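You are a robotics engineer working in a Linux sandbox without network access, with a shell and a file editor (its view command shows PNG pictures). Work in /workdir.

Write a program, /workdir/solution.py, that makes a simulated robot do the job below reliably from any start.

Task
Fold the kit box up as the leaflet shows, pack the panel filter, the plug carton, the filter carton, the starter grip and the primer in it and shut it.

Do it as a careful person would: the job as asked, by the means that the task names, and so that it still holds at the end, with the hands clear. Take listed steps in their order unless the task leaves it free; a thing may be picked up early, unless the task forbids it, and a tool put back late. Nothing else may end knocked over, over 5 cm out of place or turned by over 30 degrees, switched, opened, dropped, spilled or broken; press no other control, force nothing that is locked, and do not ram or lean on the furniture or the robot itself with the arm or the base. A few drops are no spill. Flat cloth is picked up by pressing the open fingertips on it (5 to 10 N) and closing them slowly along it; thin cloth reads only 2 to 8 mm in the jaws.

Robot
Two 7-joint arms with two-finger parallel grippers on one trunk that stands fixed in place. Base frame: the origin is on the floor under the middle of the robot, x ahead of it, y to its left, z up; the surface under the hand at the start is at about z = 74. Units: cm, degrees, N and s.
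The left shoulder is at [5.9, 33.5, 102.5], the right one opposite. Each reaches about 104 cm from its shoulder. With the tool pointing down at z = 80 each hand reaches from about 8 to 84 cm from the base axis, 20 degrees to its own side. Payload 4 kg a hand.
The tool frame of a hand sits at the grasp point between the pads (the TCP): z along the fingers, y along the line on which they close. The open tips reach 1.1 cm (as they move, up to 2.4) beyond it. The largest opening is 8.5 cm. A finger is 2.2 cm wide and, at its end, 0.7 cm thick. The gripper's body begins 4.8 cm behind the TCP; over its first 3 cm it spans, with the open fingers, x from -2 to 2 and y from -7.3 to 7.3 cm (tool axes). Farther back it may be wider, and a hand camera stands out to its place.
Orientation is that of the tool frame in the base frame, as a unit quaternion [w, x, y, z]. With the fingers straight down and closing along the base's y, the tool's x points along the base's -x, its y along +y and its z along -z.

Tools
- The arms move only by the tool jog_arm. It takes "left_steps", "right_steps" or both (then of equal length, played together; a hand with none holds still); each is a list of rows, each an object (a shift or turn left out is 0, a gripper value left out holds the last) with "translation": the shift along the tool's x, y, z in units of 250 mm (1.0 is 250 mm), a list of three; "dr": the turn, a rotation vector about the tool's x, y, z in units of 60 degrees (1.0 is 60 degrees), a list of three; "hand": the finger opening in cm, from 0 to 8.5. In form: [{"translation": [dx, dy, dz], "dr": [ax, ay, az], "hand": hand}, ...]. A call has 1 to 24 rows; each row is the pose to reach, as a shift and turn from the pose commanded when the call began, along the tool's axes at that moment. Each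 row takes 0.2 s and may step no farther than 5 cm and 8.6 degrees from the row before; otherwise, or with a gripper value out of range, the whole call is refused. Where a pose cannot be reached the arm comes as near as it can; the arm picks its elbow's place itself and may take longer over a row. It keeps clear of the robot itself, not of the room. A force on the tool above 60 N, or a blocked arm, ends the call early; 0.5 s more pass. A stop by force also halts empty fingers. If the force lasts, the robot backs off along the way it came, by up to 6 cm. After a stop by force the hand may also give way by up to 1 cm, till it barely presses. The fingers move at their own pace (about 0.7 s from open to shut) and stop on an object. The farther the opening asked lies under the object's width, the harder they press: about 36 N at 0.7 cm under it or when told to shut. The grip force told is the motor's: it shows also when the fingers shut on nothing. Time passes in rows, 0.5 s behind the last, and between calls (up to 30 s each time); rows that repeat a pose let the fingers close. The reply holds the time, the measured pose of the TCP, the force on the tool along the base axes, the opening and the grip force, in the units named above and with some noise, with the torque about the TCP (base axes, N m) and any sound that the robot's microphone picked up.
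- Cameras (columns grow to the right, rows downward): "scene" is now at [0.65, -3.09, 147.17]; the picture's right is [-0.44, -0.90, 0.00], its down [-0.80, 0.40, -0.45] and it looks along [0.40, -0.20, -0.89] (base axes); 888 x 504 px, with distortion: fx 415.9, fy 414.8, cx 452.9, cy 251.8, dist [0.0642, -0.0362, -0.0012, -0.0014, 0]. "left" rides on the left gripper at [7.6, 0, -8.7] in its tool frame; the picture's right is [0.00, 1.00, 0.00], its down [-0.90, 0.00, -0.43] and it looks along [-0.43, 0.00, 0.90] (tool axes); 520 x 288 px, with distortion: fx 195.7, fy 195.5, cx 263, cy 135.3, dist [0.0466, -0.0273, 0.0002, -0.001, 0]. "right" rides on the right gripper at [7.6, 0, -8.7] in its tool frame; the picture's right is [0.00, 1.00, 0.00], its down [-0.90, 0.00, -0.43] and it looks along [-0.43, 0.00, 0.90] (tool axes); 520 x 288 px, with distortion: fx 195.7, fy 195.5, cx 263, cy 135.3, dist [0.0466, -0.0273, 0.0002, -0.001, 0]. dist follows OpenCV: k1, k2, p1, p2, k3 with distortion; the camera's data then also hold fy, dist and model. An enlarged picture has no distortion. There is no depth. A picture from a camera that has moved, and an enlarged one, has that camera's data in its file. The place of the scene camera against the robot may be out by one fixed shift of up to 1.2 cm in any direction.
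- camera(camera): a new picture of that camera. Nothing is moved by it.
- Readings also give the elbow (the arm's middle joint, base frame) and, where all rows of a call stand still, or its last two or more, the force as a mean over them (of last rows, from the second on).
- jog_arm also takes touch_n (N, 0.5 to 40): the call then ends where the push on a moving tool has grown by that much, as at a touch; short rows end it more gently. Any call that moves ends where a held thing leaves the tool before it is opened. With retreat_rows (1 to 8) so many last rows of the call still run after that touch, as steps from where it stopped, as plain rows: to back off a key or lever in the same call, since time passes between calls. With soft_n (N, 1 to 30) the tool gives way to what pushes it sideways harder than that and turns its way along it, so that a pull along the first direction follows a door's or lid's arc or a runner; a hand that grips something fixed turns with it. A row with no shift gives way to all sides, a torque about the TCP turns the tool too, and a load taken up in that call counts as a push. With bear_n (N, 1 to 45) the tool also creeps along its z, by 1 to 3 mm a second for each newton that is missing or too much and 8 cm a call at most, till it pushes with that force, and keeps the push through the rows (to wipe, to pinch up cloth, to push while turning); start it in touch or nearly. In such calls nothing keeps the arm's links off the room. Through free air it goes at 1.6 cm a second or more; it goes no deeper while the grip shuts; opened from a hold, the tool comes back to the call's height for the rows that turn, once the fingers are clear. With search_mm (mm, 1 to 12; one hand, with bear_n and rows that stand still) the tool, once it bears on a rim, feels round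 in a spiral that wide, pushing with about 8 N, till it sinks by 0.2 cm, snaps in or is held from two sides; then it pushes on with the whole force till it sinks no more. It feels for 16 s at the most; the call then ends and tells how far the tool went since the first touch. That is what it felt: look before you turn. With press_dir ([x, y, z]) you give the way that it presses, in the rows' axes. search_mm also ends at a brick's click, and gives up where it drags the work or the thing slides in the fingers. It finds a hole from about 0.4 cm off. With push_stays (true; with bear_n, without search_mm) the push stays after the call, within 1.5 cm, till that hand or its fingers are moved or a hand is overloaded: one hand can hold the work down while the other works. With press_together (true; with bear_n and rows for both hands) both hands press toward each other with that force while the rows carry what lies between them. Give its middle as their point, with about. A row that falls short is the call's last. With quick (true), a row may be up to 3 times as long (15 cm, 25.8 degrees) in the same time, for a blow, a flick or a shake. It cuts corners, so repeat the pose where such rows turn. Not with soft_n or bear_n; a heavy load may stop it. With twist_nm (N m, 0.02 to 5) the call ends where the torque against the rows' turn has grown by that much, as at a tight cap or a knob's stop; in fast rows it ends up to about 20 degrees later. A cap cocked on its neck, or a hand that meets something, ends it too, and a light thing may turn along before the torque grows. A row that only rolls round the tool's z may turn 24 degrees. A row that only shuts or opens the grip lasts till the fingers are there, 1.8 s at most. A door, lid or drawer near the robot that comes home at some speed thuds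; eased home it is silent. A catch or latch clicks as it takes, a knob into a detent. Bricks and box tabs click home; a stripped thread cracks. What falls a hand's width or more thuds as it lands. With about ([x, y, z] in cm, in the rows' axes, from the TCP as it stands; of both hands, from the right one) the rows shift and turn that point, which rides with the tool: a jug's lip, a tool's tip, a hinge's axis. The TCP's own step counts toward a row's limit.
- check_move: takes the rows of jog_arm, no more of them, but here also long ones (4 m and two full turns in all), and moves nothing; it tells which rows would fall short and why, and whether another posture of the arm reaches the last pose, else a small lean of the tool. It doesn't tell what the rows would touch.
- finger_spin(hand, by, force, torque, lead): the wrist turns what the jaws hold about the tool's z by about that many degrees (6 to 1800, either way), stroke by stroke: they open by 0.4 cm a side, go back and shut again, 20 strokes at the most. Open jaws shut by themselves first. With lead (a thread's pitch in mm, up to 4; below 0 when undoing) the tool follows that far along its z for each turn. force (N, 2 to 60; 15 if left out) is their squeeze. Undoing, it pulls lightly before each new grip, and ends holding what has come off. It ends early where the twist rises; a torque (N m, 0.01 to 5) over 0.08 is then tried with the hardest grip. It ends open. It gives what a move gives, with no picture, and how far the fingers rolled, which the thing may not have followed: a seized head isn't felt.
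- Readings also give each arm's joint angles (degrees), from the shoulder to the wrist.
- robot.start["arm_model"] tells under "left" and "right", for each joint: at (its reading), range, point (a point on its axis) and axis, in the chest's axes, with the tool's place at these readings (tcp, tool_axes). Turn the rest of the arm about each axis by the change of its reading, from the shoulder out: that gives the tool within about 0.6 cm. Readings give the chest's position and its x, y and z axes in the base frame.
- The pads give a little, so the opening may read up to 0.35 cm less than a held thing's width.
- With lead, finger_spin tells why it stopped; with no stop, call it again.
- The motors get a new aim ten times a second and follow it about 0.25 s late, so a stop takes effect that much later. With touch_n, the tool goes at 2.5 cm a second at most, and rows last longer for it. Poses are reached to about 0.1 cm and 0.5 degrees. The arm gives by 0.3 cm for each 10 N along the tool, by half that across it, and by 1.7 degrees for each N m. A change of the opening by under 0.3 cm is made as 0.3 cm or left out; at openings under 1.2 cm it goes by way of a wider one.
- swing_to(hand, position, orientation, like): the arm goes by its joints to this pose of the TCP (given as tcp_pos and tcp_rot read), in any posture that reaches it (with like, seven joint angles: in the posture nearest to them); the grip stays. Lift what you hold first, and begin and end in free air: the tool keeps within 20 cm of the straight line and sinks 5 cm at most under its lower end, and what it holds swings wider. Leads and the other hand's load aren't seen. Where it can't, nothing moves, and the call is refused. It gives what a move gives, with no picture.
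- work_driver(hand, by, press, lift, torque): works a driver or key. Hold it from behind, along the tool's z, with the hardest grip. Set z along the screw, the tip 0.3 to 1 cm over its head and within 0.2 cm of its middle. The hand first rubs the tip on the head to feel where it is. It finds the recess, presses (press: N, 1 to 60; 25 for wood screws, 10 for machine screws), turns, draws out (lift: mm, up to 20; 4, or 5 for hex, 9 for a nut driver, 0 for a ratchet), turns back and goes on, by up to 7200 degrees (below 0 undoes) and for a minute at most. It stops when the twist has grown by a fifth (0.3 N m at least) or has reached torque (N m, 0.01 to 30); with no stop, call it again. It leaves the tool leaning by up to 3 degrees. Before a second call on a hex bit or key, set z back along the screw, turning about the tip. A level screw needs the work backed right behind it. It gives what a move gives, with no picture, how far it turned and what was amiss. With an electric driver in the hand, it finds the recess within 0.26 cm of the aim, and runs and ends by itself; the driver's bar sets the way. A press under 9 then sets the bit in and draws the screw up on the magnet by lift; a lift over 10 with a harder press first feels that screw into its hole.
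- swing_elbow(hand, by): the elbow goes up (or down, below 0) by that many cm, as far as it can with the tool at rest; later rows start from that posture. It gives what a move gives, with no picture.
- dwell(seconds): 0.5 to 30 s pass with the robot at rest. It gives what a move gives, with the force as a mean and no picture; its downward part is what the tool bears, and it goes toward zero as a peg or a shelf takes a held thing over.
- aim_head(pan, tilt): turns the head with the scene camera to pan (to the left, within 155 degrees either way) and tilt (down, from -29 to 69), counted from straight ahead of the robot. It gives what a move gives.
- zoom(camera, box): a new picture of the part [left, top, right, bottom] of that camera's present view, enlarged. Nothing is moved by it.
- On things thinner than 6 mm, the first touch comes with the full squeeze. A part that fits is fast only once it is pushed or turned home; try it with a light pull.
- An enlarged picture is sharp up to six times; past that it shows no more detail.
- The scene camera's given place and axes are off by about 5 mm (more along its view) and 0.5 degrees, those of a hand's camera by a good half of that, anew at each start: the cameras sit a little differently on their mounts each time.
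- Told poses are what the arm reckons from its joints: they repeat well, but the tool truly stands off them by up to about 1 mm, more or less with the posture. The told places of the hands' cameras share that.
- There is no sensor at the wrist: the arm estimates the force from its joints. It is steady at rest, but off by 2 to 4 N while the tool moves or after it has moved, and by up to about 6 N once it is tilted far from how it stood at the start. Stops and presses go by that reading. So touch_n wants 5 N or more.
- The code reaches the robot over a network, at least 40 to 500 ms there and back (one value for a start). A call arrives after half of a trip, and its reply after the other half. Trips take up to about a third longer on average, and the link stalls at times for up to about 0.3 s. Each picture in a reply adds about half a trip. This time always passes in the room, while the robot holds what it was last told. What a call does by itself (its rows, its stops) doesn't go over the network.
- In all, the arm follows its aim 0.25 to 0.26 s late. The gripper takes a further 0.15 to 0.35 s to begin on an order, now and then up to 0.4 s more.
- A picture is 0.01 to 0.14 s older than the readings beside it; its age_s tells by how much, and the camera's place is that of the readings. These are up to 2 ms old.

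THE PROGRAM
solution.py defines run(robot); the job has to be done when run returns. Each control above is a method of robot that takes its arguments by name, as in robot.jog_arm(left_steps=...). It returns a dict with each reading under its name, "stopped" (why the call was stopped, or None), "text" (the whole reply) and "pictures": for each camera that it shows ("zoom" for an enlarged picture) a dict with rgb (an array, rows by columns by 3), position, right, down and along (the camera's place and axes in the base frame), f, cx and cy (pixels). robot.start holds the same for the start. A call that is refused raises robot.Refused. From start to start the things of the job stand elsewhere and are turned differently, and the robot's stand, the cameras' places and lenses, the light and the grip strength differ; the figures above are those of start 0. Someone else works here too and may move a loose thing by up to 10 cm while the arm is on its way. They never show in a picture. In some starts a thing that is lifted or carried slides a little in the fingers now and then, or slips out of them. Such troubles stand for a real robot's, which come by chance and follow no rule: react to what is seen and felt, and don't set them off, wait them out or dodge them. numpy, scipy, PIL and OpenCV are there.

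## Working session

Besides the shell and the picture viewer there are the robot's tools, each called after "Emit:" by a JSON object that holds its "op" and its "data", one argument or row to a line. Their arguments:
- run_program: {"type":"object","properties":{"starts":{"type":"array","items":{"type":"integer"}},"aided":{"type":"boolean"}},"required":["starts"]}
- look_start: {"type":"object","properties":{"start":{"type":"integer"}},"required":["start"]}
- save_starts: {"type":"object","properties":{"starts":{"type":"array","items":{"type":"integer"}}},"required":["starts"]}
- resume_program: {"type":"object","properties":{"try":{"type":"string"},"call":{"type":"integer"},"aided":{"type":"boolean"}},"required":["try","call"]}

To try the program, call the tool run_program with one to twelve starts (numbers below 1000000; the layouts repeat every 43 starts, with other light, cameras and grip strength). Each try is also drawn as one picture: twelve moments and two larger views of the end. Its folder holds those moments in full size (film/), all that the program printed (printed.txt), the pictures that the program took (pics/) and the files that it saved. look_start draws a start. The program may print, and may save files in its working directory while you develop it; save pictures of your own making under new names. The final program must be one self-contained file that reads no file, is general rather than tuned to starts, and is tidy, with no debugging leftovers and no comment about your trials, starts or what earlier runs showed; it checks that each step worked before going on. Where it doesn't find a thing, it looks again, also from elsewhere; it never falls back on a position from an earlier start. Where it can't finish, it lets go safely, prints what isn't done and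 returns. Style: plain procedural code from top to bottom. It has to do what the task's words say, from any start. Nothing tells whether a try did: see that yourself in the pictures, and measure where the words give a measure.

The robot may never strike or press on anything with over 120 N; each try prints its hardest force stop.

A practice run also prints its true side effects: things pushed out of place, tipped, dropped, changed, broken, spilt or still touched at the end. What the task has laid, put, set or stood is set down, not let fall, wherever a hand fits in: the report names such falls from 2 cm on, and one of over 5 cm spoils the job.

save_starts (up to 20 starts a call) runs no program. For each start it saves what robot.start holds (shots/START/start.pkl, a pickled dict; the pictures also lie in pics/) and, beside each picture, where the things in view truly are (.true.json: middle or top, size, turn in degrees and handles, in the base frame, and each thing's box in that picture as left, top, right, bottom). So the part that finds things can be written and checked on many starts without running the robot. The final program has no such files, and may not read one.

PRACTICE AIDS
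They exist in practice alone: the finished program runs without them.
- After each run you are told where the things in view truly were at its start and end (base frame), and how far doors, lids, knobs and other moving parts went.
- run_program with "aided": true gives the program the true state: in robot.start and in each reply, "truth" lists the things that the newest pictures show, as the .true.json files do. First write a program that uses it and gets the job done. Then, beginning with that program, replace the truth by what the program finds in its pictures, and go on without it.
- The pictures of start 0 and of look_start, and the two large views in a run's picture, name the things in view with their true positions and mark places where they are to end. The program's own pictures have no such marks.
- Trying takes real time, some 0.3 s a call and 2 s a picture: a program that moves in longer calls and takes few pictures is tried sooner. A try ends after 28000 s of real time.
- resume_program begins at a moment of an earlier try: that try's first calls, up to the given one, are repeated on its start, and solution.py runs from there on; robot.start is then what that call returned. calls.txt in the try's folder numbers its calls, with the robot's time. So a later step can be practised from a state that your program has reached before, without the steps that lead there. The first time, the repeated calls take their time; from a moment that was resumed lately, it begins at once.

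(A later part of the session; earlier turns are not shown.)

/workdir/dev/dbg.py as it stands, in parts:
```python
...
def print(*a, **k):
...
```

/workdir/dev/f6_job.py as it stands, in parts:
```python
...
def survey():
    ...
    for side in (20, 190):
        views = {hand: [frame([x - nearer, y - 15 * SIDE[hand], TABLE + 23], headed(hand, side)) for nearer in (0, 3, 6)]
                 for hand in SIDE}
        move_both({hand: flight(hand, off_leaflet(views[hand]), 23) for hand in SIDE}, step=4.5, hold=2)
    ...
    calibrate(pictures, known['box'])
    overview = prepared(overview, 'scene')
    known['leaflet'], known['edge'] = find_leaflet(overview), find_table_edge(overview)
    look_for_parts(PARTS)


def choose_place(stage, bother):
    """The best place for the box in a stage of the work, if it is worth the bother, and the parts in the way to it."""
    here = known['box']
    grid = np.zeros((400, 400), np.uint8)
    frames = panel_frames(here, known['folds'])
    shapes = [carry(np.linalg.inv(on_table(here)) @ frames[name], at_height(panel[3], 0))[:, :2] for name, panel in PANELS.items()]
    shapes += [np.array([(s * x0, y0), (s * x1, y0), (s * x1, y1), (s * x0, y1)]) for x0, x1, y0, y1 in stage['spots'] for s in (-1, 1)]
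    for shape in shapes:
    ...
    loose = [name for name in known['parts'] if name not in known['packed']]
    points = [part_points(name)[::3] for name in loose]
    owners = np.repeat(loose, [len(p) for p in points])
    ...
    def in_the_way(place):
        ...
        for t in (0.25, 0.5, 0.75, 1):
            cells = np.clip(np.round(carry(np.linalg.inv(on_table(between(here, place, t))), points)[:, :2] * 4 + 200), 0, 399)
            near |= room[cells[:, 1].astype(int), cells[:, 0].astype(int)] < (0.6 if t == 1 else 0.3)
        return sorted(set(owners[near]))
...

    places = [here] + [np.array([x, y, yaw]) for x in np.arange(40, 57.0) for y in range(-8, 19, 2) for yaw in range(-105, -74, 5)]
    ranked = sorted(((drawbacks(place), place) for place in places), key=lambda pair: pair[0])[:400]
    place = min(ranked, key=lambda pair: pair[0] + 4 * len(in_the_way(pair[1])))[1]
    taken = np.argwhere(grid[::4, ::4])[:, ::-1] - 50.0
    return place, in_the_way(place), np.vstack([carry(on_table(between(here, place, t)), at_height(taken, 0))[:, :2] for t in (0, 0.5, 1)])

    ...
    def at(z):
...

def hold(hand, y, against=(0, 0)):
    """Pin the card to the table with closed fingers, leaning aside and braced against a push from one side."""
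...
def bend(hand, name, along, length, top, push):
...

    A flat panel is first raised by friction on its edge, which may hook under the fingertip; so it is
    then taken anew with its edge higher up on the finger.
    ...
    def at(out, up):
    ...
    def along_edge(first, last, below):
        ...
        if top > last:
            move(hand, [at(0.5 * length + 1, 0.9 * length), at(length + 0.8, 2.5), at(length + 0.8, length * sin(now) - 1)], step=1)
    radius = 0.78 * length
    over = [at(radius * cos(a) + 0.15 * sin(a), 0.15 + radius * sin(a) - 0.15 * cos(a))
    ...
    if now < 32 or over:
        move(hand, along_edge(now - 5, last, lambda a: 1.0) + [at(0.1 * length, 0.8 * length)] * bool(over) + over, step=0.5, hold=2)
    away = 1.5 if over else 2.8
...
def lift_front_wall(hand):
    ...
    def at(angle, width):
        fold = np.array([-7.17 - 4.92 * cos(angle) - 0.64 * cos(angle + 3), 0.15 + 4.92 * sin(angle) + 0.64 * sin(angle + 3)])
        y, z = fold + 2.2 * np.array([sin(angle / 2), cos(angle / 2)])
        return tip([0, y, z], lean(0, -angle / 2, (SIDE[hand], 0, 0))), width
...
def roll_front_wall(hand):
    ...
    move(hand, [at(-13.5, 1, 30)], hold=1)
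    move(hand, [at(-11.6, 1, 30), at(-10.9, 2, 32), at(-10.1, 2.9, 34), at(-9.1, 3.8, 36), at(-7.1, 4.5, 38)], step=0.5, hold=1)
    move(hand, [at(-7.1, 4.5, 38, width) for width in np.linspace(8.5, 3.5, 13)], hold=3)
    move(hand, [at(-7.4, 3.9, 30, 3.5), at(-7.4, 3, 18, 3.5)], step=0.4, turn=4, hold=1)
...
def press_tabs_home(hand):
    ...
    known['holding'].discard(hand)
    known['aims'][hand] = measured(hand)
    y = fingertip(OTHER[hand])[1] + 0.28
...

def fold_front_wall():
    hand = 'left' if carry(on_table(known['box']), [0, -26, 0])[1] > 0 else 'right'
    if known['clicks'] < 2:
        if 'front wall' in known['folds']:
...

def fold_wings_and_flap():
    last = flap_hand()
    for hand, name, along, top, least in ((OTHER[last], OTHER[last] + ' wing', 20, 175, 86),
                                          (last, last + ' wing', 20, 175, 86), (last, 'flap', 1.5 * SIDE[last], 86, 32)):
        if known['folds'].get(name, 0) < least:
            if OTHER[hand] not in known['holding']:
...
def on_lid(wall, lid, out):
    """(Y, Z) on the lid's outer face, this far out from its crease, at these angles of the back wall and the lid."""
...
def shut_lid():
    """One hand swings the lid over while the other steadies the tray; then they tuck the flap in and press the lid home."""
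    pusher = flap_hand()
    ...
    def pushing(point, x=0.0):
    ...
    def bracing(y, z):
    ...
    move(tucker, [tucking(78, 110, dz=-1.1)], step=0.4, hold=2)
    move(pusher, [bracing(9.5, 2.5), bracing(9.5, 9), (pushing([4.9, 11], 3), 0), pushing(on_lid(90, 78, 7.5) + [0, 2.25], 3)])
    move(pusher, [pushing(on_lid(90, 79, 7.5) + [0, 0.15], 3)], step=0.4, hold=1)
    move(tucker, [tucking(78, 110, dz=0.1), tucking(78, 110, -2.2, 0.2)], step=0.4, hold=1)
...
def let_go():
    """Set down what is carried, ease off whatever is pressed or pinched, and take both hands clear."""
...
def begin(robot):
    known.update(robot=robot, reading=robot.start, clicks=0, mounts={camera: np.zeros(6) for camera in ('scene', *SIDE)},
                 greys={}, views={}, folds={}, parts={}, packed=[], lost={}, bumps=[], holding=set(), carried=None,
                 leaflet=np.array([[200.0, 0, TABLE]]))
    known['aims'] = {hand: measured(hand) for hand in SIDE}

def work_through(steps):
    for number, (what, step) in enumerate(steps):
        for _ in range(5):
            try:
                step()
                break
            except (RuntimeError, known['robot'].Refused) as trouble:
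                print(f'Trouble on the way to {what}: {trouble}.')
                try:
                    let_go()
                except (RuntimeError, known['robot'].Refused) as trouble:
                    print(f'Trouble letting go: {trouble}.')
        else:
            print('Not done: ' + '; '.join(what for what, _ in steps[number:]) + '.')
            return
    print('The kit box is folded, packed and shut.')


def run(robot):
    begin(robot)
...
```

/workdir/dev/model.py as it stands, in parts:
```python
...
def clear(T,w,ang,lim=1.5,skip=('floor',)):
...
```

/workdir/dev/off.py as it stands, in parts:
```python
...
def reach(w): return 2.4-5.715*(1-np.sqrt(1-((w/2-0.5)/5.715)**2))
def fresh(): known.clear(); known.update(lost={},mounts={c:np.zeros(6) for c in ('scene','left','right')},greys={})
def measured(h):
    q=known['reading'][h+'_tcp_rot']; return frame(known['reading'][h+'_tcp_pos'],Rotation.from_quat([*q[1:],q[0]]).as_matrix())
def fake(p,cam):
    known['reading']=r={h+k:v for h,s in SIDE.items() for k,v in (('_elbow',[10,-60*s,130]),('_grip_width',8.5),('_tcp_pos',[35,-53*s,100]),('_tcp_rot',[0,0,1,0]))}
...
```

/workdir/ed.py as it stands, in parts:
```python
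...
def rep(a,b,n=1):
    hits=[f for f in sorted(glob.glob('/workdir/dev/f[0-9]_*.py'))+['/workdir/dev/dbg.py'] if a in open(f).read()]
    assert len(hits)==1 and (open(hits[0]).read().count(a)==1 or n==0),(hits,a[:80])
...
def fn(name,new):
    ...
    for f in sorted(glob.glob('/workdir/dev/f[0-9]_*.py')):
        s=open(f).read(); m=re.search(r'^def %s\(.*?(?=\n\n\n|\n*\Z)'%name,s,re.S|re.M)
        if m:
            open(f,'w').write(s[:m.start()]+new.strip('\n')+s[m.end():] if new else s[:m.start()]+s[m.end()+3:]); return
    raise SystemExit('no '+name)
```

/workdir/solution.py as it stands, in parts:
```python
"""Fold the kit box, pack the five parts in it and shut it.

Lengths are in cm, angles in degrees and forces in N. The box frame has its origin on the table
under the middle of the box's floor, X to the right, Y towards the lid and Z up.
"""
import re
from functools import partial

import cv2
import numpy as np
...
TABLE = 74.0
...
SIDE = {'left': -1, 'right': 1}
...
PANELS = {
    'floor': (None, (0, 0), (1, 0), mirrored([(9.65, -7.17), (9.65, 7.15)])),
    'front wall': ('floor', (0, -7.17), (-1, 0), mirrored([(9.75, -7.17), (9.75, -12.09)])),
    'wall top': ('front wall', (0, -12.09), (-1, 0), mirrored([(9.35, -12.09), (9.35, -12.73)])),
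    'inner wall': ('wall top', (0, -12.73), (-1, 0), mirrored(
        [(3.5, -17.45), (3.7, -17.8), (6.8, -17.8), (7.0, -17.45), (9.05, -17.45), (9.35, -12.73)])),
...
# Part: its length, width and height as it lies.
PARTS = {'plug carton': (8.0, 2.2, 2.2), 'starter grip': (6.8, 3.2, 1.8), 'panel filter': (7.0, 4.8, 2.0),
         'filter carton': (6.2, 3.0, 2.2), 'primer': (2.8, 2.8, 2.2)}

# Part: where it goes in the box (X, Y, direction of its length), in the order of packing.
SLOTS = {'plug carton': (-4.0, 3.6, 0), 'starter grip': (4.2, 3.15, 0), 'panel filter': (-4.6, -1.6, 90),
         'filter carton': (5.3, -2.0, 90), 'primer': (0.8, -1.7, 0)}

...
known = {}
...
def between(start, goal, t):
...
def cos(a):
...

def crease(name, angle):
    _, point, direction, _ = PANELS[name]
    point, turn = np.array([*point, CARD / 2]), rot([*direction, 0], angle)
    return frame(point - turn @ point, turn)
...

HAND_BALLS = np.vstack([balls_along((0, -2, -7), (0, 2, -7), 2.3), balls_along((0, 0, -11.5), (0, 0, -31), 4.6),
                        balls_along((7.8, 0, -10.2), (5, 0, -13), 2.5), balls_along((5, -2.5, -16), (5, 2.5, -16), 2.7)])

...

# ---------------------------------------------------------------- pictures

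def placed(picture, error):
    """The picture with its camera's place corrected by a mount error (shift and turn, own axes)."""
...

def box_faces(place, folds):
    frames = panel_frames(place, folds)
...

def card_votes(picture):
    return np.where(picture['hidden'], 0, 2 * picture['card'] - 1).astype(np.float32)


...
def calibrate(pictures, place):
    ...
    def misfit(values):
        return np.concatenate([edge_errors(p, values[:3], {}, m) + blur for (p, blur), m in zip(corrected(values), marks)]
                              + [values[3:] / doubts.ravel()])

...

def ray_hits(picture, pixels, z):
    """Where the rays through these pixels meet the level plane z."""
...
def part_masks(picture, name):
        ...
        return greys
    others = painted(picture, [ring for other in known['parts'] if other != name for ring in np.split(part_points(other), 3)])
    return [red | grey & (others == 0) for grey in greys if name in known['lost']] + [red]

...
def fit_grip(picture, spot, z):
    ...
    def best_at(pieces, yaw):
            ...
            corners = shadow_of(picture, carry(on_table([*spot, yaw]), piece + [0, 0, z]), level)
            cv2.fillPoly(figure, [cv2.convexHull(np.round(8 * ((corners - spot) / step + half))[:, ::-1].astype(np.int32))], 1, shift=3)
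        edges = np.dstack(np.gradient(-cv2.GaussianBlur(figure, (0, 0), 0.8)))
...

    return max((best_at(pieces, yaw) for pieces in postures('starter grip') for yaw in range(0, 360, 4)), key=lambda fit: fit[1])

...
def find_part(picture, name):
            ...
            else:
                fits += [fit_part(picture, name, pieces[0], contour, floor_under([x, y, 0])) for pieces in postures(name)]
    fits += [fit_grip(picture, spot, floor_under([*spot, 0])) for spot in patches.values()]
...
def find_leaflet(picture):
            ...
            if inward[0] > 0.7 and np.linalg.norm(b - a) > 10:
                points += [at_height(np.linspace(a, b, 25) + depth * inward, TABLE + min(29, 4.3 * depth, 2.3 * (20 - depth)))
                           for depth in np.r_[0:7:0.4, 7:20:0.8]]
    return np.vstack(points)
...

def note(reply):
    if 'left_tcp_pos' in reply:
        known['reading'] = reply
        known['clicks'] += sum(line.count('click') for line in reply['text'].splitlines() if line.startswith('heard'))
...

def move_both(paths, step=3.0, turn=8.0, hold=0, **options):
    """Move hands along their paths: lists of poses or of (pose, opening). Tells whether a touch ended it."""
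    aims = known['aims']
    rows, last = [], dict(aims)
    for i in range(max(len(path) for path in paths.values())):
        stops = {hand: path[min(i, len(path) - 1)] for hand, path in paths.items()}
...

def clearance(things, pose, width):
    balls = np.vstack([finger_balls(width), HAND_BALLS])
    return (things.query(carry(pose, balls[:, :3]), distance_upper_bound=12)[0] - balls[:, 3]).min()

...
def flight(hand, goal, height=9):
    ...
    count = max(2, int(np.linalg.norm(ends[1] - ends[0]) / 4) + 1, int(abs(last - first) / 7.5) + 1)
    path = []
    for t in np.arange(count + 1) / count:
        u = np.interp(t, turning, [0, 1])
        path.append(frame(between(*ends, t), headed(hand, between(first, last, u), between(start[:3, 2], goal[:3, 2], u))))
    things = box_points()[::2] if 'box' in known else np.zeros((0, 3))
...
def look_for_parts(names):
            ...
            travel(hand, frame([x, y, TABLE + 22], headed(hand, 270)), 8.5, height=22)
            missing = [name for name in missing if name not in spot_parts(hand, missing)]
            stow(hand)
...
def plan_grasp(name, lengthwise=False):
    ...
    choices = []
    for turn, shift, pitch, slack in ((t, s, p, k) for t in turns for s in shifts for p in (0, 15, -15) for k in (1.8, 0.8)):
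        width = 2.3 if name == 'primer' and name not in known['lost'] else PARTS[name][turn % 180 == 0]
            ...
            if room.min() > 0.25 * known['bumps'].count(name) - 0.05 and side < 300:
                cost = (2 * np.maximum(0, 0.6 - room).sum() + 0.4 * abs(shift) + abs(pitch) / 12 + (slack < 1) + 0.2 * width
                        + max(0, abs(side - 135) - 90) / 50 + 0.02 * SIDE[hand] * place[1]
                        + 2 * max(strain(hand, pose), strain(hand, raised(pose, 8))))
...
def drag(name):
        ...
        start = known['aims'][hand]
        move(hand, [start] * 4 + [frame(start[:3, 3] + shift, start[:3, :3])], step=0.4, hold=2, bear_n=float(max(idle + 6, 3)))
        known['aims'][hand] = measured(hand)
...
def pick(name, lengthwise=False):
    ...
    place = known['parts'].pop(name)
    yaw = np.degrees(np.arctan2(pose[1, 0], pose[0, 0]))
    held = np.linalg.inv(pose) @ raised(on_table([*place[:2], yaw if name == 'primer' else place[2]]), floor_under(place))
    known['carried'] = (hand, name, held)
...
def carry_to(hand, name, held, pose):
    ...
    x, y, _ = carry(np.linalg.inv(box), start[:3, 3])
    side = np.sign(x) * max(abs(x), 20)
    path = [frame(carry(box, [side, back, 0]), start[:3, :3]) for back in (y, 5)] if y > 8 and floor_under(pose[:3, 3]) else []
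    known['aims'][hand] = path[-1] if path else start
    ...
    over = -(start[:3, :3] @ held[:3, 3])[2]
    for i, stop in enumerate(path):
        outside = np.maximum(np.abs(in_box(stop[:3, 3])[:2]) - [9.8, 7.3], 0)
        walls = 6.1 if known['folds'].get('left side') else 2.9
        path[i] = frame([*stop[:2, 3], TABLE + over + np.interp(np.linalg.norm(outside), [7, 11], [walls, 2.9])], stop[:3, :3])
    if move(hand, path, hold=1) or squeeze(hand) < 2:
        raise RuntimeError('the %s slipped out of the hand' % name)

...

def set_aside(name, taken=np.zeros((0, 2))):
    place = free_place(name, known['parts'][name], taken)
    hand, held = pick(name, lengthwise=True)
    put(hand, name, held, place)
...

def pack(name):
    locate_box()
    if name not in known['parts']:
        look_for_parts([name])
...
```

```bash
cd /workdir; rm -rf /tmp/dev_bak_ctx10b; cp -r dev /tmp/dev_bak_ctx10b; grep -n "hold\b" dev/dbg.py | head; python3 - <<'E'
from ed import *
import glob,re
def take(name):
    for f in sorted(glob.glob('/workdir/dev/f[0-9]_*.py')):
        m=re.search(r'^def %s\(.*?(?=\n\n\n|\n*\Z)'%name,open(f).read(),re.S|re.M)
        if m:
            s=open(f).read(); src=m.group(0)
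            s=s[:m.start()]+s[m.end()+3:] if s[m.end():].strip() else s[:m.start()].rstrip('\n')+'\n'
            open(f,'w').write(s); return src
    raise SystemExit(name)
def before(anchor,*names):
    src=''.join(take(n)+'\n\n\n' for n in names); rep('def %s('%anchor, src+'def %s('%anchor)

rep('''"""Fold the kit box, pack the five parts in it and shut it.

''','''"""Fold the kit box, pack the five parts in it and shut it.

A model of the blank's panels is fitted to the pictures, both to find the box and to see how far each
fold stands; the parts are found by colour and shape. One hand pins the card down while the other
folds. The steps are listed at the end: each checks its result and is tried again if that fails.

''')
rep('''PARTS = {'plug carton': (8.0, 2.2, 2.2), 'starter grip': (6.8, 3.2, 1.8), 'panel filter': (7.0, 4.8, 2.0),
         'filter carton': (6.2, 3.0, 2.2), 'primer': (2.8, 2.8, 2.2)}''',
'''PARTS = {'panel filter': (7.0, 4.8, 2.0), 'plug carton': (8.0, 2.2, 2.2), 'filter carton': (6.2, 3.0, 2.2),
         'starter grip': (6.8, 3.2, 1.8), 'primer': (2.8, 2.8, 2.2)}''')
rep('''SLOTS = {'plug carton': (-4.0, 3.6, 0), 'starter grip': (4.2, 3.15, 0), 'panel filter': (-4.6, -1.6, 90),
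         'filter carton': (5.3, -2.0, 90), 'primer': (0.8, -1.7, 0)}''',
'''SLOTS = {'panel filter': (-5.0, -1.5, 90), 'plug carton': (3.6, 3.6, 0), 'filter carton': (5.8, -1.6, 90),
         'starter grip': (0.85, -1.5, 90), 'primer': (-5.0, 3.9, 90)}''')

# order of definitions
src=''.join(take(n)+'\n\n\n' for n in ('note','measured','opening','squeeze','force','fingertip'))
rep('# ---------------------------------------------------------------- pictures\n\n',
    '# ---------------------------------------------------------------- readings\n\n'+src+'# ---------------------------------------------------------------- pictures\n\n')
before('look','prepared')
before('box_faces','in_box','slot_of')
before('ray_hits','part_points')
before('look_for_parts','spot_parts')
rep('def hold(hand, y,','def pin_down(hand, y,')
for f in glob.glob('/workdir/dev/f6_job.py'):
    s=open(f).read(); s=re.sub(r'(?<![\w=])hold\(','pin_down(',s); open(f,'w').write(s)

# long lines
rep('''HAND_BALLS = np.vstack([balls_along((0, -2, -7), (0, 2, -7), 2.3), balls_along((0, 0, -11.5), (0, 0, -31), 4.6),
                        balls_along((7.8, 0, -10.2), (5, 0, -13), 2.5), balls_along((5, -2.5, -16), (5, 2.5, -16), 2.7)])''',
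'''# The gripper's body, the wrist and the camera, likewise.
HAND_BALLS = np.vstack([balls_along((0, -2, -7), (0, 2, -7), 2.3),
                        balls_along((0, 0, -11.5), (0, 0, -31), 4.6),
                        balls_along((7.8, 0, -10.2), (5, 0, -13), 2.5),
                        balls_along((5, -2.5, -16), (5, 2.5, -16), 2.7)])''')
rep('''        return np.concatenate([edge_errors(p, values[:3], {}, m) + blur for (p, blur), m in zip(corrected(values), marks)]
                              + [values[3:] / doubts.ravel()])''',
'''        errors = [edge_errors(p, values[:3], {}, m) + blur for (p, blur), m in zip(corrected(values), marks)]
        return np.concatenate(errors + [values[3:] / doubts.ravel()])''')
rep('''    others = painted(picture, [ring for other in known['parts'] if other != name for ring in np.split(part_points(other), 3)])
    return [red | grey & (others == 0) for grey in greys if name in known['lost']] + [red]''',
'''    others = [ring for other in known['parts'] if other != name for ring in np.split(part_points(other), 3)]
    return [red | grey & (painted(picture, others) == 0) for grey in greys if name in known['lost']] + [red]''')
rep('''            cv2.fillPoly(figure, [cv2.convexHull(np.round(8 * ((corners - spot) / step + half))[:, ::-1].astype(np.int32))], 1, shift=3)''',
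'''            cells = np.round(8 * ((corners - spot) / step + half))[:, ::-1].astype(np.int32)
            cv2.fillPoly(figure, [cv2.convexHull(cells)], 1, shift=3)''')
rep('''    return max((best_at(pieces, yaw) for pieces in postures('starter grip') for yaw in range(0, 360, 4)), key=lambda fit: fit[1])''',
'''    fits = [best_at(pieces, yaw) for pieces in postures('starter grip') for yaw in range(0, 360, 4)]
    return max(fits, key=lambda fit: fit[1])''')
rep('''                fits += [fit_part(picture, name, pieces[0], contour, floor_under([x, y, 0])) for pieces in postures(name)]''',
'''                fits += [fit_part(picture, name, body, contour, floor_under([x, y, 0])) for body, in postures(name)]''')
rep('''                points += [at_height(np.linspace(a, b, 25) + depth * inward, TABLE + min(29, 4.3 * depth, 2.3 * (20 - depth)))
                           for depth in np.r_[0:7:0.4, 7:20:0.8]]''',
'''                for depth in np.r_[0:7:0.4, 7:20:0.8]:
                    height = min(29, 4.3 * depth, 2.3 * (20 - depth))
                    points.append(at_height(np.linspace(a, b, 25) + depth * inward, TABLE + height))''')
rep('''        path.append(frame(between(*ends, t), headed(hand, between(first, last, u), between(start[:3, 2], goal[:3, 2], u))))''',
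'''        axes = headed(hand, between(first, last, u), between(start[:3, 2], goal[:3, 2], u))
        path.append(frame(between(*ends, t), axes))''')
rep('''    for turn, shift, pitch, slack in ((t, s, p, k) for t in turns for s in shifts for p in (0, 15, -15) for k in (1.8, 0.8)):''',
'''    for turn, shift, pitch, slack in product(turns, shifts, (0, 15, -15), (1.8, 0.8)):''')
rep('from functools import partial\n','from functools import partial\nfrom itertools import product\n')
rep('''                cost = (2 * np.maximum(0, 0.6 - room).sum() + 0.4 * abs(shift) + abs(pitch) / 12 + (slack < 1) + 0.2 * width
                        + max(0, abs(side - 135) - 90) / 50 + 0.02 * SIDE[hand] * place[1]''',
'''                cost = (2 * np.maximum(0, 0.6 - room).sum() + 0.4 * abs(shift) + abs(pitch) / 12 + (slack < 1)
                        + 0.2 * width + max(0, abs(side - 135) - 90) / 50 + 0.02 * SIDE[hand] * place[1]''')
rep('''        move(hand, [start] * 4 + [frame(start[:3, 3] + shift, start[:3, :3])], step=0.4, hold=2, bear_n=float(max(idle + 6, 3)))''',
'''        end = frame(start[:3, 3] + shift, start[:3, :3])
        move(hand, [start] * 4 + [end], step=0.4, hold=2, bear_n=float(max(idle + 6, 3)))''')
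rep('''    yaw = np.degrees(np.arctan2(pose[1, 0], pose[0, 0]))
    held = np.linalg.inv(pose) @ raised(on_table([*place[:2], yaw if name == 'primer' else place[2]]), floor_under(place))''',
'''    yaw = np.degrees(np.arctan2(pose[1, 0], pose[0, 0])) if name == 'primer' else place[2]
    held = np.linalg.inv(pose) @ raised(on_table([*place[:2], yaw]), floor_under(place))''')
rep('''    side = np.sign(x) * max(abs(x), 20)
    path = [frame(carry(box, [side, back, 0]), start[:3, :3]) for back in (y, 5)] if y > 8 and floor_under(pose[:3, 3]) else []''',
'''    path = []
    if y > 8 and floor_under(pose[:3, 3]):
        path = [frame(carry(box, [np.sign(x) * max(abs(x), 20), back, 0]), start[:3, :3]) for back in (y, 5)]''')
rep('''    for i, stop in enumerate(path):
        outside = np.maximum(np.abs(in_box(stop[:3, 3])[:2]) - [9.8, 7.3], 0)
        walls = 6.1 if known['folds'].get('left side') else 2.9
        path[i] = frame([*stop[:2, 3], TABLE + over + np.interp(np.linalg.norm(outside), [7, 11], [walls, 2.9])], stop[:3, :3])''',
'''    walls = 6.1 if known['folds'].get('left side') else 2.9
    for i, stop in enumerate(path):
        outside = np.linalg.norm(np.maximum(np.abs(in_box(stop[:3, 3])[:2]) - [9.8, 7.3], 0))
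        path[i] = frame([*stop[:2, 3], TABLE + over + np.interp(outside, [7, 11], [walls, 2.9])], stop[:3, :3])''')
rep('''        views = {hand: [frame([x - nearer, y - 15 * SIDE[hand], TABLE + 23], headed(hand, side)) for nearer in (0, 3, 6)]
                 for hand in SIDE}''','''        views = {hand: [frame([x - nearer, y - 15 * SIDE[hand], TABLE + 23], headed(hand, side))
                        for nearer in (0, 3, 6)] for hand in SIDE}''')
rep('''    frames = panel_frames(here, known['folds'])
    shapes = [carry(np.linalg.inv(on_table(here)) @ frames[name], at_height(panel[3], 0))[:, :2] for name, panel in PANELS.items()]
    shapes += [np.array([(s * x0, y0), (s * x1, y0), (s * x1, y1), (s * x0, y1)]) for x0, x1, y0, y1 in stage['spots'] for s in (-1, 1)]''',
'''    frames = panel_frames((0, 0, 0), known['folds'])
    shapes = [carry(frames[name], at_height(panel[3], 0))[:, :2] for name, panel in PANELS.items()]
    shapes += [np.array([(s * x0, y0), (s * x1, y0), (s * x1, y1), (s * x0, y1)])
               for x0, x1, y0, y1 in stage['spots'] for s in (-1, 1)]''')
rep('''            cells = np.clip(np.round(carry(np.linalg.inv(on_table(between(here, place, t))), points)[:, :2] * 4 + 200), 0, 399)
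            near |= room[cells[:, 1].astype(int), cells[:, 0].astype(int)] < (0.6 if t == 1 else 0.3)''',
'''            local = carry(np.linalg.inv(on_table(between(here, place, t))), points)[:, :2]
            columns, rows = np.clip(np.round(local * 4 + 200), 0, 399).astype(int).T
            near |= room[rows, columns] < (0.6 if t == 1 else 0.3)''')
rep('''    places = [here] + [np.array([x, y, yaw]) for x in np.arange(40, 57.0) for y in range(-8, 19, 2) for yaw in range(-105, -74, 5)]''',
'''    places = [here, *np.array(list(product(range(40, 57), range(-8, 19, 2), range(-105, -74, 5))), float)]''')
rep('''    taken = np.argwhere(grid[::4, ::4])[:, ::-1] - 50.0
    return place, in_the_way(place), np.vstack([carry(on_table(between(here, place, t)), at_height(taken, 0))[:, :2] for t in (0, 0.5, 1)])''',
'''    needed = at_height(np.argwhere(grid[::4, ::4])[:, ::-1] - 50.0, 0)
    swept = np.vstack([carry(on_table(between(here, place, t)), needed)[:, :2] for t in (0, 0.5, 1)])
    return place, in_the_way(place), swept''')
rep('''    """The best place for the box in a stage of the work, if it is worth the bother, and the parts in the way to it."""''',
'''    """The best place for the box in a stage of the work; its present one unless another is worth the bother.

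    Also gives the parts that are in the way, and the spots of the table that the box and the fingers will need.
    """''')
rep('''            move(hand, [at(0.5 * length + 1, 0.9 * length), at(length + 0.8, 2.5), at(length + 0.8, length * sin(now) - 1)], step=1)''',
'''            move(hand, [at(0.5 * length + 1, 0.9 * length), at(length + 0.8, 2.5),
                        at(length + 0.8, length * sin(now) - 1)], step=1)''')
rep('''        move(hand, along_edge(now - 5, last, lambda a: 1.0) + [at(0.1 * length, 0.8 * length)] * bool(over) + over, step=0.5, hold=2)''',
'''        onward = [at(0.1 * length, 0.8 * length), *over] if over else []
        move(hand, along_edge(now - 5, last, lambda a: 1.0) + onward, step=0.5, hold=2)''')
rep('''        fold = np.array([-7.17 - 4.92 * cos(angle) - 0.64 * cos(angle + 3), 0.15 + 4.92 * sin(angle) + 0.64 * sin(angle + 3)])''',
'''        fold = np.array([-7.17 - 4.92 * cos(angle) - 0.64 * cos(angle + 3),
                         0.15 + 4.92 * sin(angle) + 0.64 * sin(angle + 3)])''')
rep('''    move(hand, [at(-11.6, 1, 30), at(-10.9, 2, 32), at(-10.1, 2.9, 34), at(-9.1, 3.8, 36), at(-7.1, 4.5, 38)], step=0.5, hold=1)''',
'''    move(hand, [at(-11.6, 1, 30), at(-10.9, 2, 32), at(-10.1, 2.9, 34), at(-9.1, 3.8, 36), at(-7.1, 4.5, 38)],
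         step=0.5, hold=1)''')
rep('''                                          (last, last + ' wing', 20, 175, 86), (last, 'flap', 1.5 * SIDE[last], 86, 32)):''',
'''                                          (last, last + ' wing', 20, 175, 86),
                                          (last, 'flap', 1.5 * SIDE[last], 86, 32)):''')
rep('''    """One hand swings the lid over while the other steadies the tray; then they tuck the flap in and press the lid home."""''',
'''    """One hand swings the lid over while the other steadies the tray; they tuck the flap in and press the lid home."""''')
rep('''    move(pusher, [bracing(9.5, 2.5), bracing(9.5, 9), (pushing([4.9, 11], 3), 0), pushing(on_lid(90, 78, 7.5) + [0, 2.25], 3)])''',
'''    move(pusher, [bracing(9.5, 2.5), bracing(9.5, 9), (pushing([4.9, 11], 3), 0),
                  pushing(on_lid(90, 78, 7.5) + [0, 2.25], 3)])''')
rep('''    known.update(robot=robot, reading=robot.start, clicks=0, mounts={camera: np.zeros(6) for camera in ('scene', *SIDE)},
                 greys={}, views={}, folds={}, parts={}, packed=[], lost={}, bumps=[], holding=set(), carried=None,
                 leaflet=np.array([[200.0, 0, TABLE]]))''',
'''    known.clear()
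    known.update(robot=robot, reading=robot.start, clicks=0, holding=set(), carried=None,
                 mounts={camera: np.zeros(6) for camera in ('scene', *SIDE)}, greys={}, views={},
                 folds={}, parts={}, packed=[], lost={}, bumps=[], leaflet=np.array([[200.0, 0, TABLE]]))''')
fn('work_through','''
def work_through(steps):
    """Do the steps in their order. After any trouble the hands let go and the step begins anew, five times at most."""
    for number, (what, step) in enumerate(steps):
        for _ in range(5):
            try:
                step()
                break
            except Exception as trouble:
                print(f'Trouble on the way to {what}: {trouble}.')
                try:
                    let_go()
                except Exception as trouble:
                    print(f'Trouble letting go: {trouble}.')
        else:
            print('Not done: ' + '; '.join(what for what, _ in steps[number:]) + '.')
            return
    print('The kit box is folded, packed and shut.')
''')
rep('''def move_both(paths, step=3.0, turn=8.0, hold=0, **options):
    """Move hands along their paths: lists of poses or of (pose, opening). Tells whether a touch ended it."""''',
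'''def move_both(paths, step=3.0, turn=8.0, hold=0, **options):
    """Move hands along their paths, lists of poses or of (pose, opening), and stay at the end for hold rows.

    Tells whether a touch or the loss of a carried part ended the move.
    """''')
rep('''def note(reply):
''','''def note(reply):
    """Keep a reply's readings, and count the clicks of the box's tabs."""
''')
rep('''def clearance(things, pose, width):
''','''def clearance(things, pose, width):
    """How far a hand in this pose keeps off a tree of points."""
''')
rep('''def set_aside(name, taken=np.zeros((0, 2))):
''','''def set_aside(name, taken=np.zeros((0, 2))):
    """Lay a part on a free place of the table, off the spots that are taken."""
''')
rep('''def pack(name):
''','''def pack(name):
    """Lay a part in its slot and see that it lies there."""
''')
rep('''def fold_front_wall():
''','''def fold_front_wall():
    """Crease the inner wall, stand the front wall up, roll the one over the ears and click its tabs in."""
''')
rep('''def fold_wings_and_flap():
''','''def fold_wings_and_flap():
    """Crease the lid's wings and flap while the lid still lies flat on the table."""
''')
rep('''def crease(name, angle):
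''','''def crease(name, angle):
    """The turn of a panel about its crease."""
''')
rep('''def card_votes(picture):
''','''def card_votes(picture):
    """For each pixel 1 if it shows card, -1 if it does not, and 0 if an arm hides it."""
''')
E
./mk final; awk 'length>120 {print FNR": "$0}' solution.py; grep -n "^# ---" solution.py; grep -n "pin_down" solution.py | wc -l; cat dev/dbg.py | sed -n 1,110p
```

```text
96:# ---------------------------------------------------------------- geometry
203:# ---------------------------------------------------------------- readings
236:# ---------------------------------------------------------------- pictures
334:# ---------------------------------------------------------------- finding the box
521:# ---------------------------------------------------------------- finding the parts and the leaflet
723:# ---------------------------------------------------------------- moving the hands
905:# ---------------------------------------------------------------- handling the parts
1187:# ---------------------------------------------------------------- making room for the work
1320:# ---------------------------------------------------------------- folding
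1636:# ---------------------------------------------------------------- shutting
1723:# ---------------------------------------------------------------- the job
6


# ================= development harness (not part of the final program)
import pickle, copy, time, base64, sys
RESUME = None
STOP = None
TRIES = 4
DBG = {'n': 0, 'snaps': {}, 'truth': {}, 'fresh': {}, 'k': 0, 'log': open('log.txt', 'w'), 'jlog': open('joints.txt', 'w')}
def dlog(*a): print(DBG['n'], *a, file=DBG['log'], flush=True)
def r1(v, d=1): return np.round(np.asarray(v, float), d).tolist()
def short(n): return ''.join(w[0] for w in n.split())
def snap(): return copy.deepcopy({k: v for k, v in known.items() if k not in ('robot', 'reading')})
class Proxy:
    def __init__(s, robot): s.r = robot; s.start = robot.start; s.Refused = robot.Refused
    def __getattr__(s, k):
        def f(**kw):
            DBG['snaps'][DBG['n']] = pickle.dumps({a: b for a, b in snap().items() if a != 'leaflet'}); DBG['n'] += 1
            r = getattr(s.r, k)(**kw)
            if r.get('pictures'):
                DBG['fresh'] = {t['name']: t for t in r.get('truth') or []}; DBG['truth'].update(DBG['fresh'])
            ex = [l for l in r['text'].split('\n') if l.startswith(('stopped', 'heard')) or 'out of reach' in l]
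            if ex: dlog('  TXT', ' / '.join(ex)[:260])
            if k == 'swing_to' or k == 'jog_arm' and 'box' not in known: print(DBG['n'], k, *[f"{h[0]} {r1(r[h + '_tcp_pos'], 0)} j{r1(r[h + '_joint angles'], 0)} e{r1(r[h + '_elbow'], 0)}" for h in SIDE], file=DBG['jlog'], flush=True)
            if k == 'jog_arm' and 'box' in known:
                known['reading'] = r; st = [f.name for f in __import__('traceback').extract_stack()]
                who = [x for x in st if x not in ('f', 'move', 'move_both', 'w', '<module>')][-2:]
                print(DBG['n'], '/'.join(who), *[f"{h[0]} {r1(r[h + '_tcp_pos'], 0)} h{heading(h, measured(h)[:3, :3]):.0f} j{r1(r[h + '_joint angles'], 0)} e{r1(r[h + '_elbow'], 0)}" for h in SIDE if h + '_steps' in kw], file=DBG['jlog'], flush=True)
                dlog('   .', '/'.join(who), *[f"{h[0]}{r1(fingertip(h))} F{r1(force(h), 0)} w{r[h + '_grip_width']}/{r[h + '_finger_force']:.0f}" for h in SIDE if h + '_steps' in kw or h in known['holding'] or 'press_tabs_home' in who])
            return r
        return f
def tfolds(): return {n[8:].replace('left lid wing', 'left wing').replace('right lid wing', 'right wing').replace('lid flap', 'flap'): t['now'] for n, t in DBG['fresh'].items() if 'now' in t}
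def keep(tag, picture, **more):
    DBG['k'] += 1; name = f"v{DBG['n']:03d}_{DBG['k']}_{tag}"
    raw = {k: v for k, v in picture.items() if k not in ('rgb', 'warmth', 'green', 'light', 'card', 'hidden')}
    pickle.dump(dict(picture=raw, png=cv2.imencode('.png', picture['rgb'])[1], known={a: b for a, b in snap().items() if a != 'leaflet'},
                     reading={k: v for k, v in known['reading'].items() if k.startswith(('left_', 'right_'))}, truth=DBG['fresh'], **more), open(name + '.pkl', 'wb'))
def wrap(name, after):
    g = globals()[name]
    def w(*a, **k):
        r = g(*a, **k); after(r, *a, **k); return r
    globals()[name] = w
def _loc(pic):
    b = DBG['fresh'].get('kit box'); o = f"LOC {r1(known['box'])}"
    if b:
        c = carry(panel_frames(known['box'], known['folds'])['floor'], [0, 0, .15])
        o += f" err{r1(c - b['centre'])} yaw{known['box'][2] - b['yaw']:.1f} | " + ' '.join(f"{short(n)}={a:.0f}" for n, a in tfolds().items() if abs(a) > 1.5)
    dlog(o)
wrap('locate_box', _loc)
wrap('fit_box', lambda r, p, place, folds: (keep('fit', p, place=place), dlog(f'   fit {r[1]:.2f}') if r[1] < 0.8 else 0))
DBG['each'] = []
wrap('fold_scores', lambda r, p, n, angles: (DBG['each'].append(f"{p['camera']}:{list(angles[r.argmax()].values())}"), keep('ang', p, name=n, angles=angles)))
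wrap('fit_folds', lambda r, ps, n, c: (dlog(f"ANG {n} {r} true {tfolds().get(n)}", *DBG['each']), DBG['each'].clear()))
def _part(r, p, n, z=0):
    t = DBG['fresh'].get(n)
    if DBG.get('lastpic') != DBG['n']: DBG['lastpic'] = DBG['n']; keep('parts', p)
    if r is None:
        if t and p['camera'] == 'scene': dlog('PART', n, 'missed in scene')
        elif t and np.linalg.norm(np.array(t['centre'][:2]) - measured(p['camera'])[:2, 3]) < 6: dlog('PART', n, 'missed under hand')
    elif t:
        e = np.linalg.norm(r[:2] - t['centre'][:2]); a = 0 if n == 'primer' else (r[2] - t['yaw'] + 90) % 180 - 90
        if e > 0.25 or abs(a) > 2.5: dlog(f"PART {n} {p['camera']} err {e:.2f} {a:.1f} tilt {t['tilt']}")
wrap('find_part', _part)
wrap("choose_place", lambda r, st, b: dlog('PLACE', r1(known['box']), '->', r1(r[0]), [str(x) for x in r[1]], 'edge', known['edge']))
wrap('way_out', lambda r, n: dlog('DRAG', n, r1(in_box(known['parts'][n])), '->', r1(in_box(known['parts'][n] + r))))
wrap('plan_grasp', lambda r, n, lengthwise=False: dlog('GRASP', n, r and (r[0], r1(r[1][:3, 3]), round(heading(r[0], r[1][:3, :3])), r1(r[1][:3, 2], 2), r[2], r[3])))
wrap('in_hand', lambda r, h, n, held: dlog('HELD', n, r, *(lambda t: [r1(carry(np.linalg.inv(measured(h)), t['centre']) - carry(held, [0, 0, PARTS[n][2] / 2])), t['tilt']] if t else [])(DBG['fresh'].get(n))))
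wrap('well_packed', lambda r, n: dlog('PACKED', n, r, r1(in_box(known['parts'][n]))))
wrap('calibrate', lambda r, p, pl: dlog('CAL', {c: r1(v, 2) for c, v in known['mounts'].items()}))
_print = print
def print(*a, **k):
    if 'file' not in k: _print(DBG['n'], *a); dlog('PRINT', *a)
    else: _print(*a, **k)
def run(robot):
    p = Proxy(robot); begin(p); first = 0
    def step_of(i, what, step):
        def s():
            DBG['tries'] = DBG.get('tries', {}); DBG['tries'][i] = DBG['tries'].get(i, 0) + 1
            if DBG['tries'][i] > TRIES: raise SystemExit
            dlog('=== STEP', i, what, f"t={known['reading'].get('t', 0):.0f}"); known['step'] = i; step()
        return what, s
    try:
        if RESUME:
            if 'left_tcp_pos' not in robot.start: known['reading'] = robot.dwell(seconds=0.5); DBG['n'] += 1
            known.update(RESUME['known']); known['holding'] = set(known['holding']); DBG['n'] += RESUME['n']; first = RESUME['step']
        if 'custom' in globals(): custom()
        else: work_through([step_of(i, *s) for i, s in enumerate(STEPS)][first:STOP])
    except SystemExit: print('stopped by harness')
    finally:
        DBG['snaps'][DBG['n']] = pickle.dumps({a: b for a, b in snap().items() if a != 'leaflet'})
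        pickle.dump({'snaps': DBG['snaps'], 'leaflet': known['leaflet']}, open('states.pkl', 'wb')); print(f"end t={known['reading'].get('t', 0):.0f}")
```

```bash
cd /workdir; ./mk tries=5
```

```text
(no output)
```

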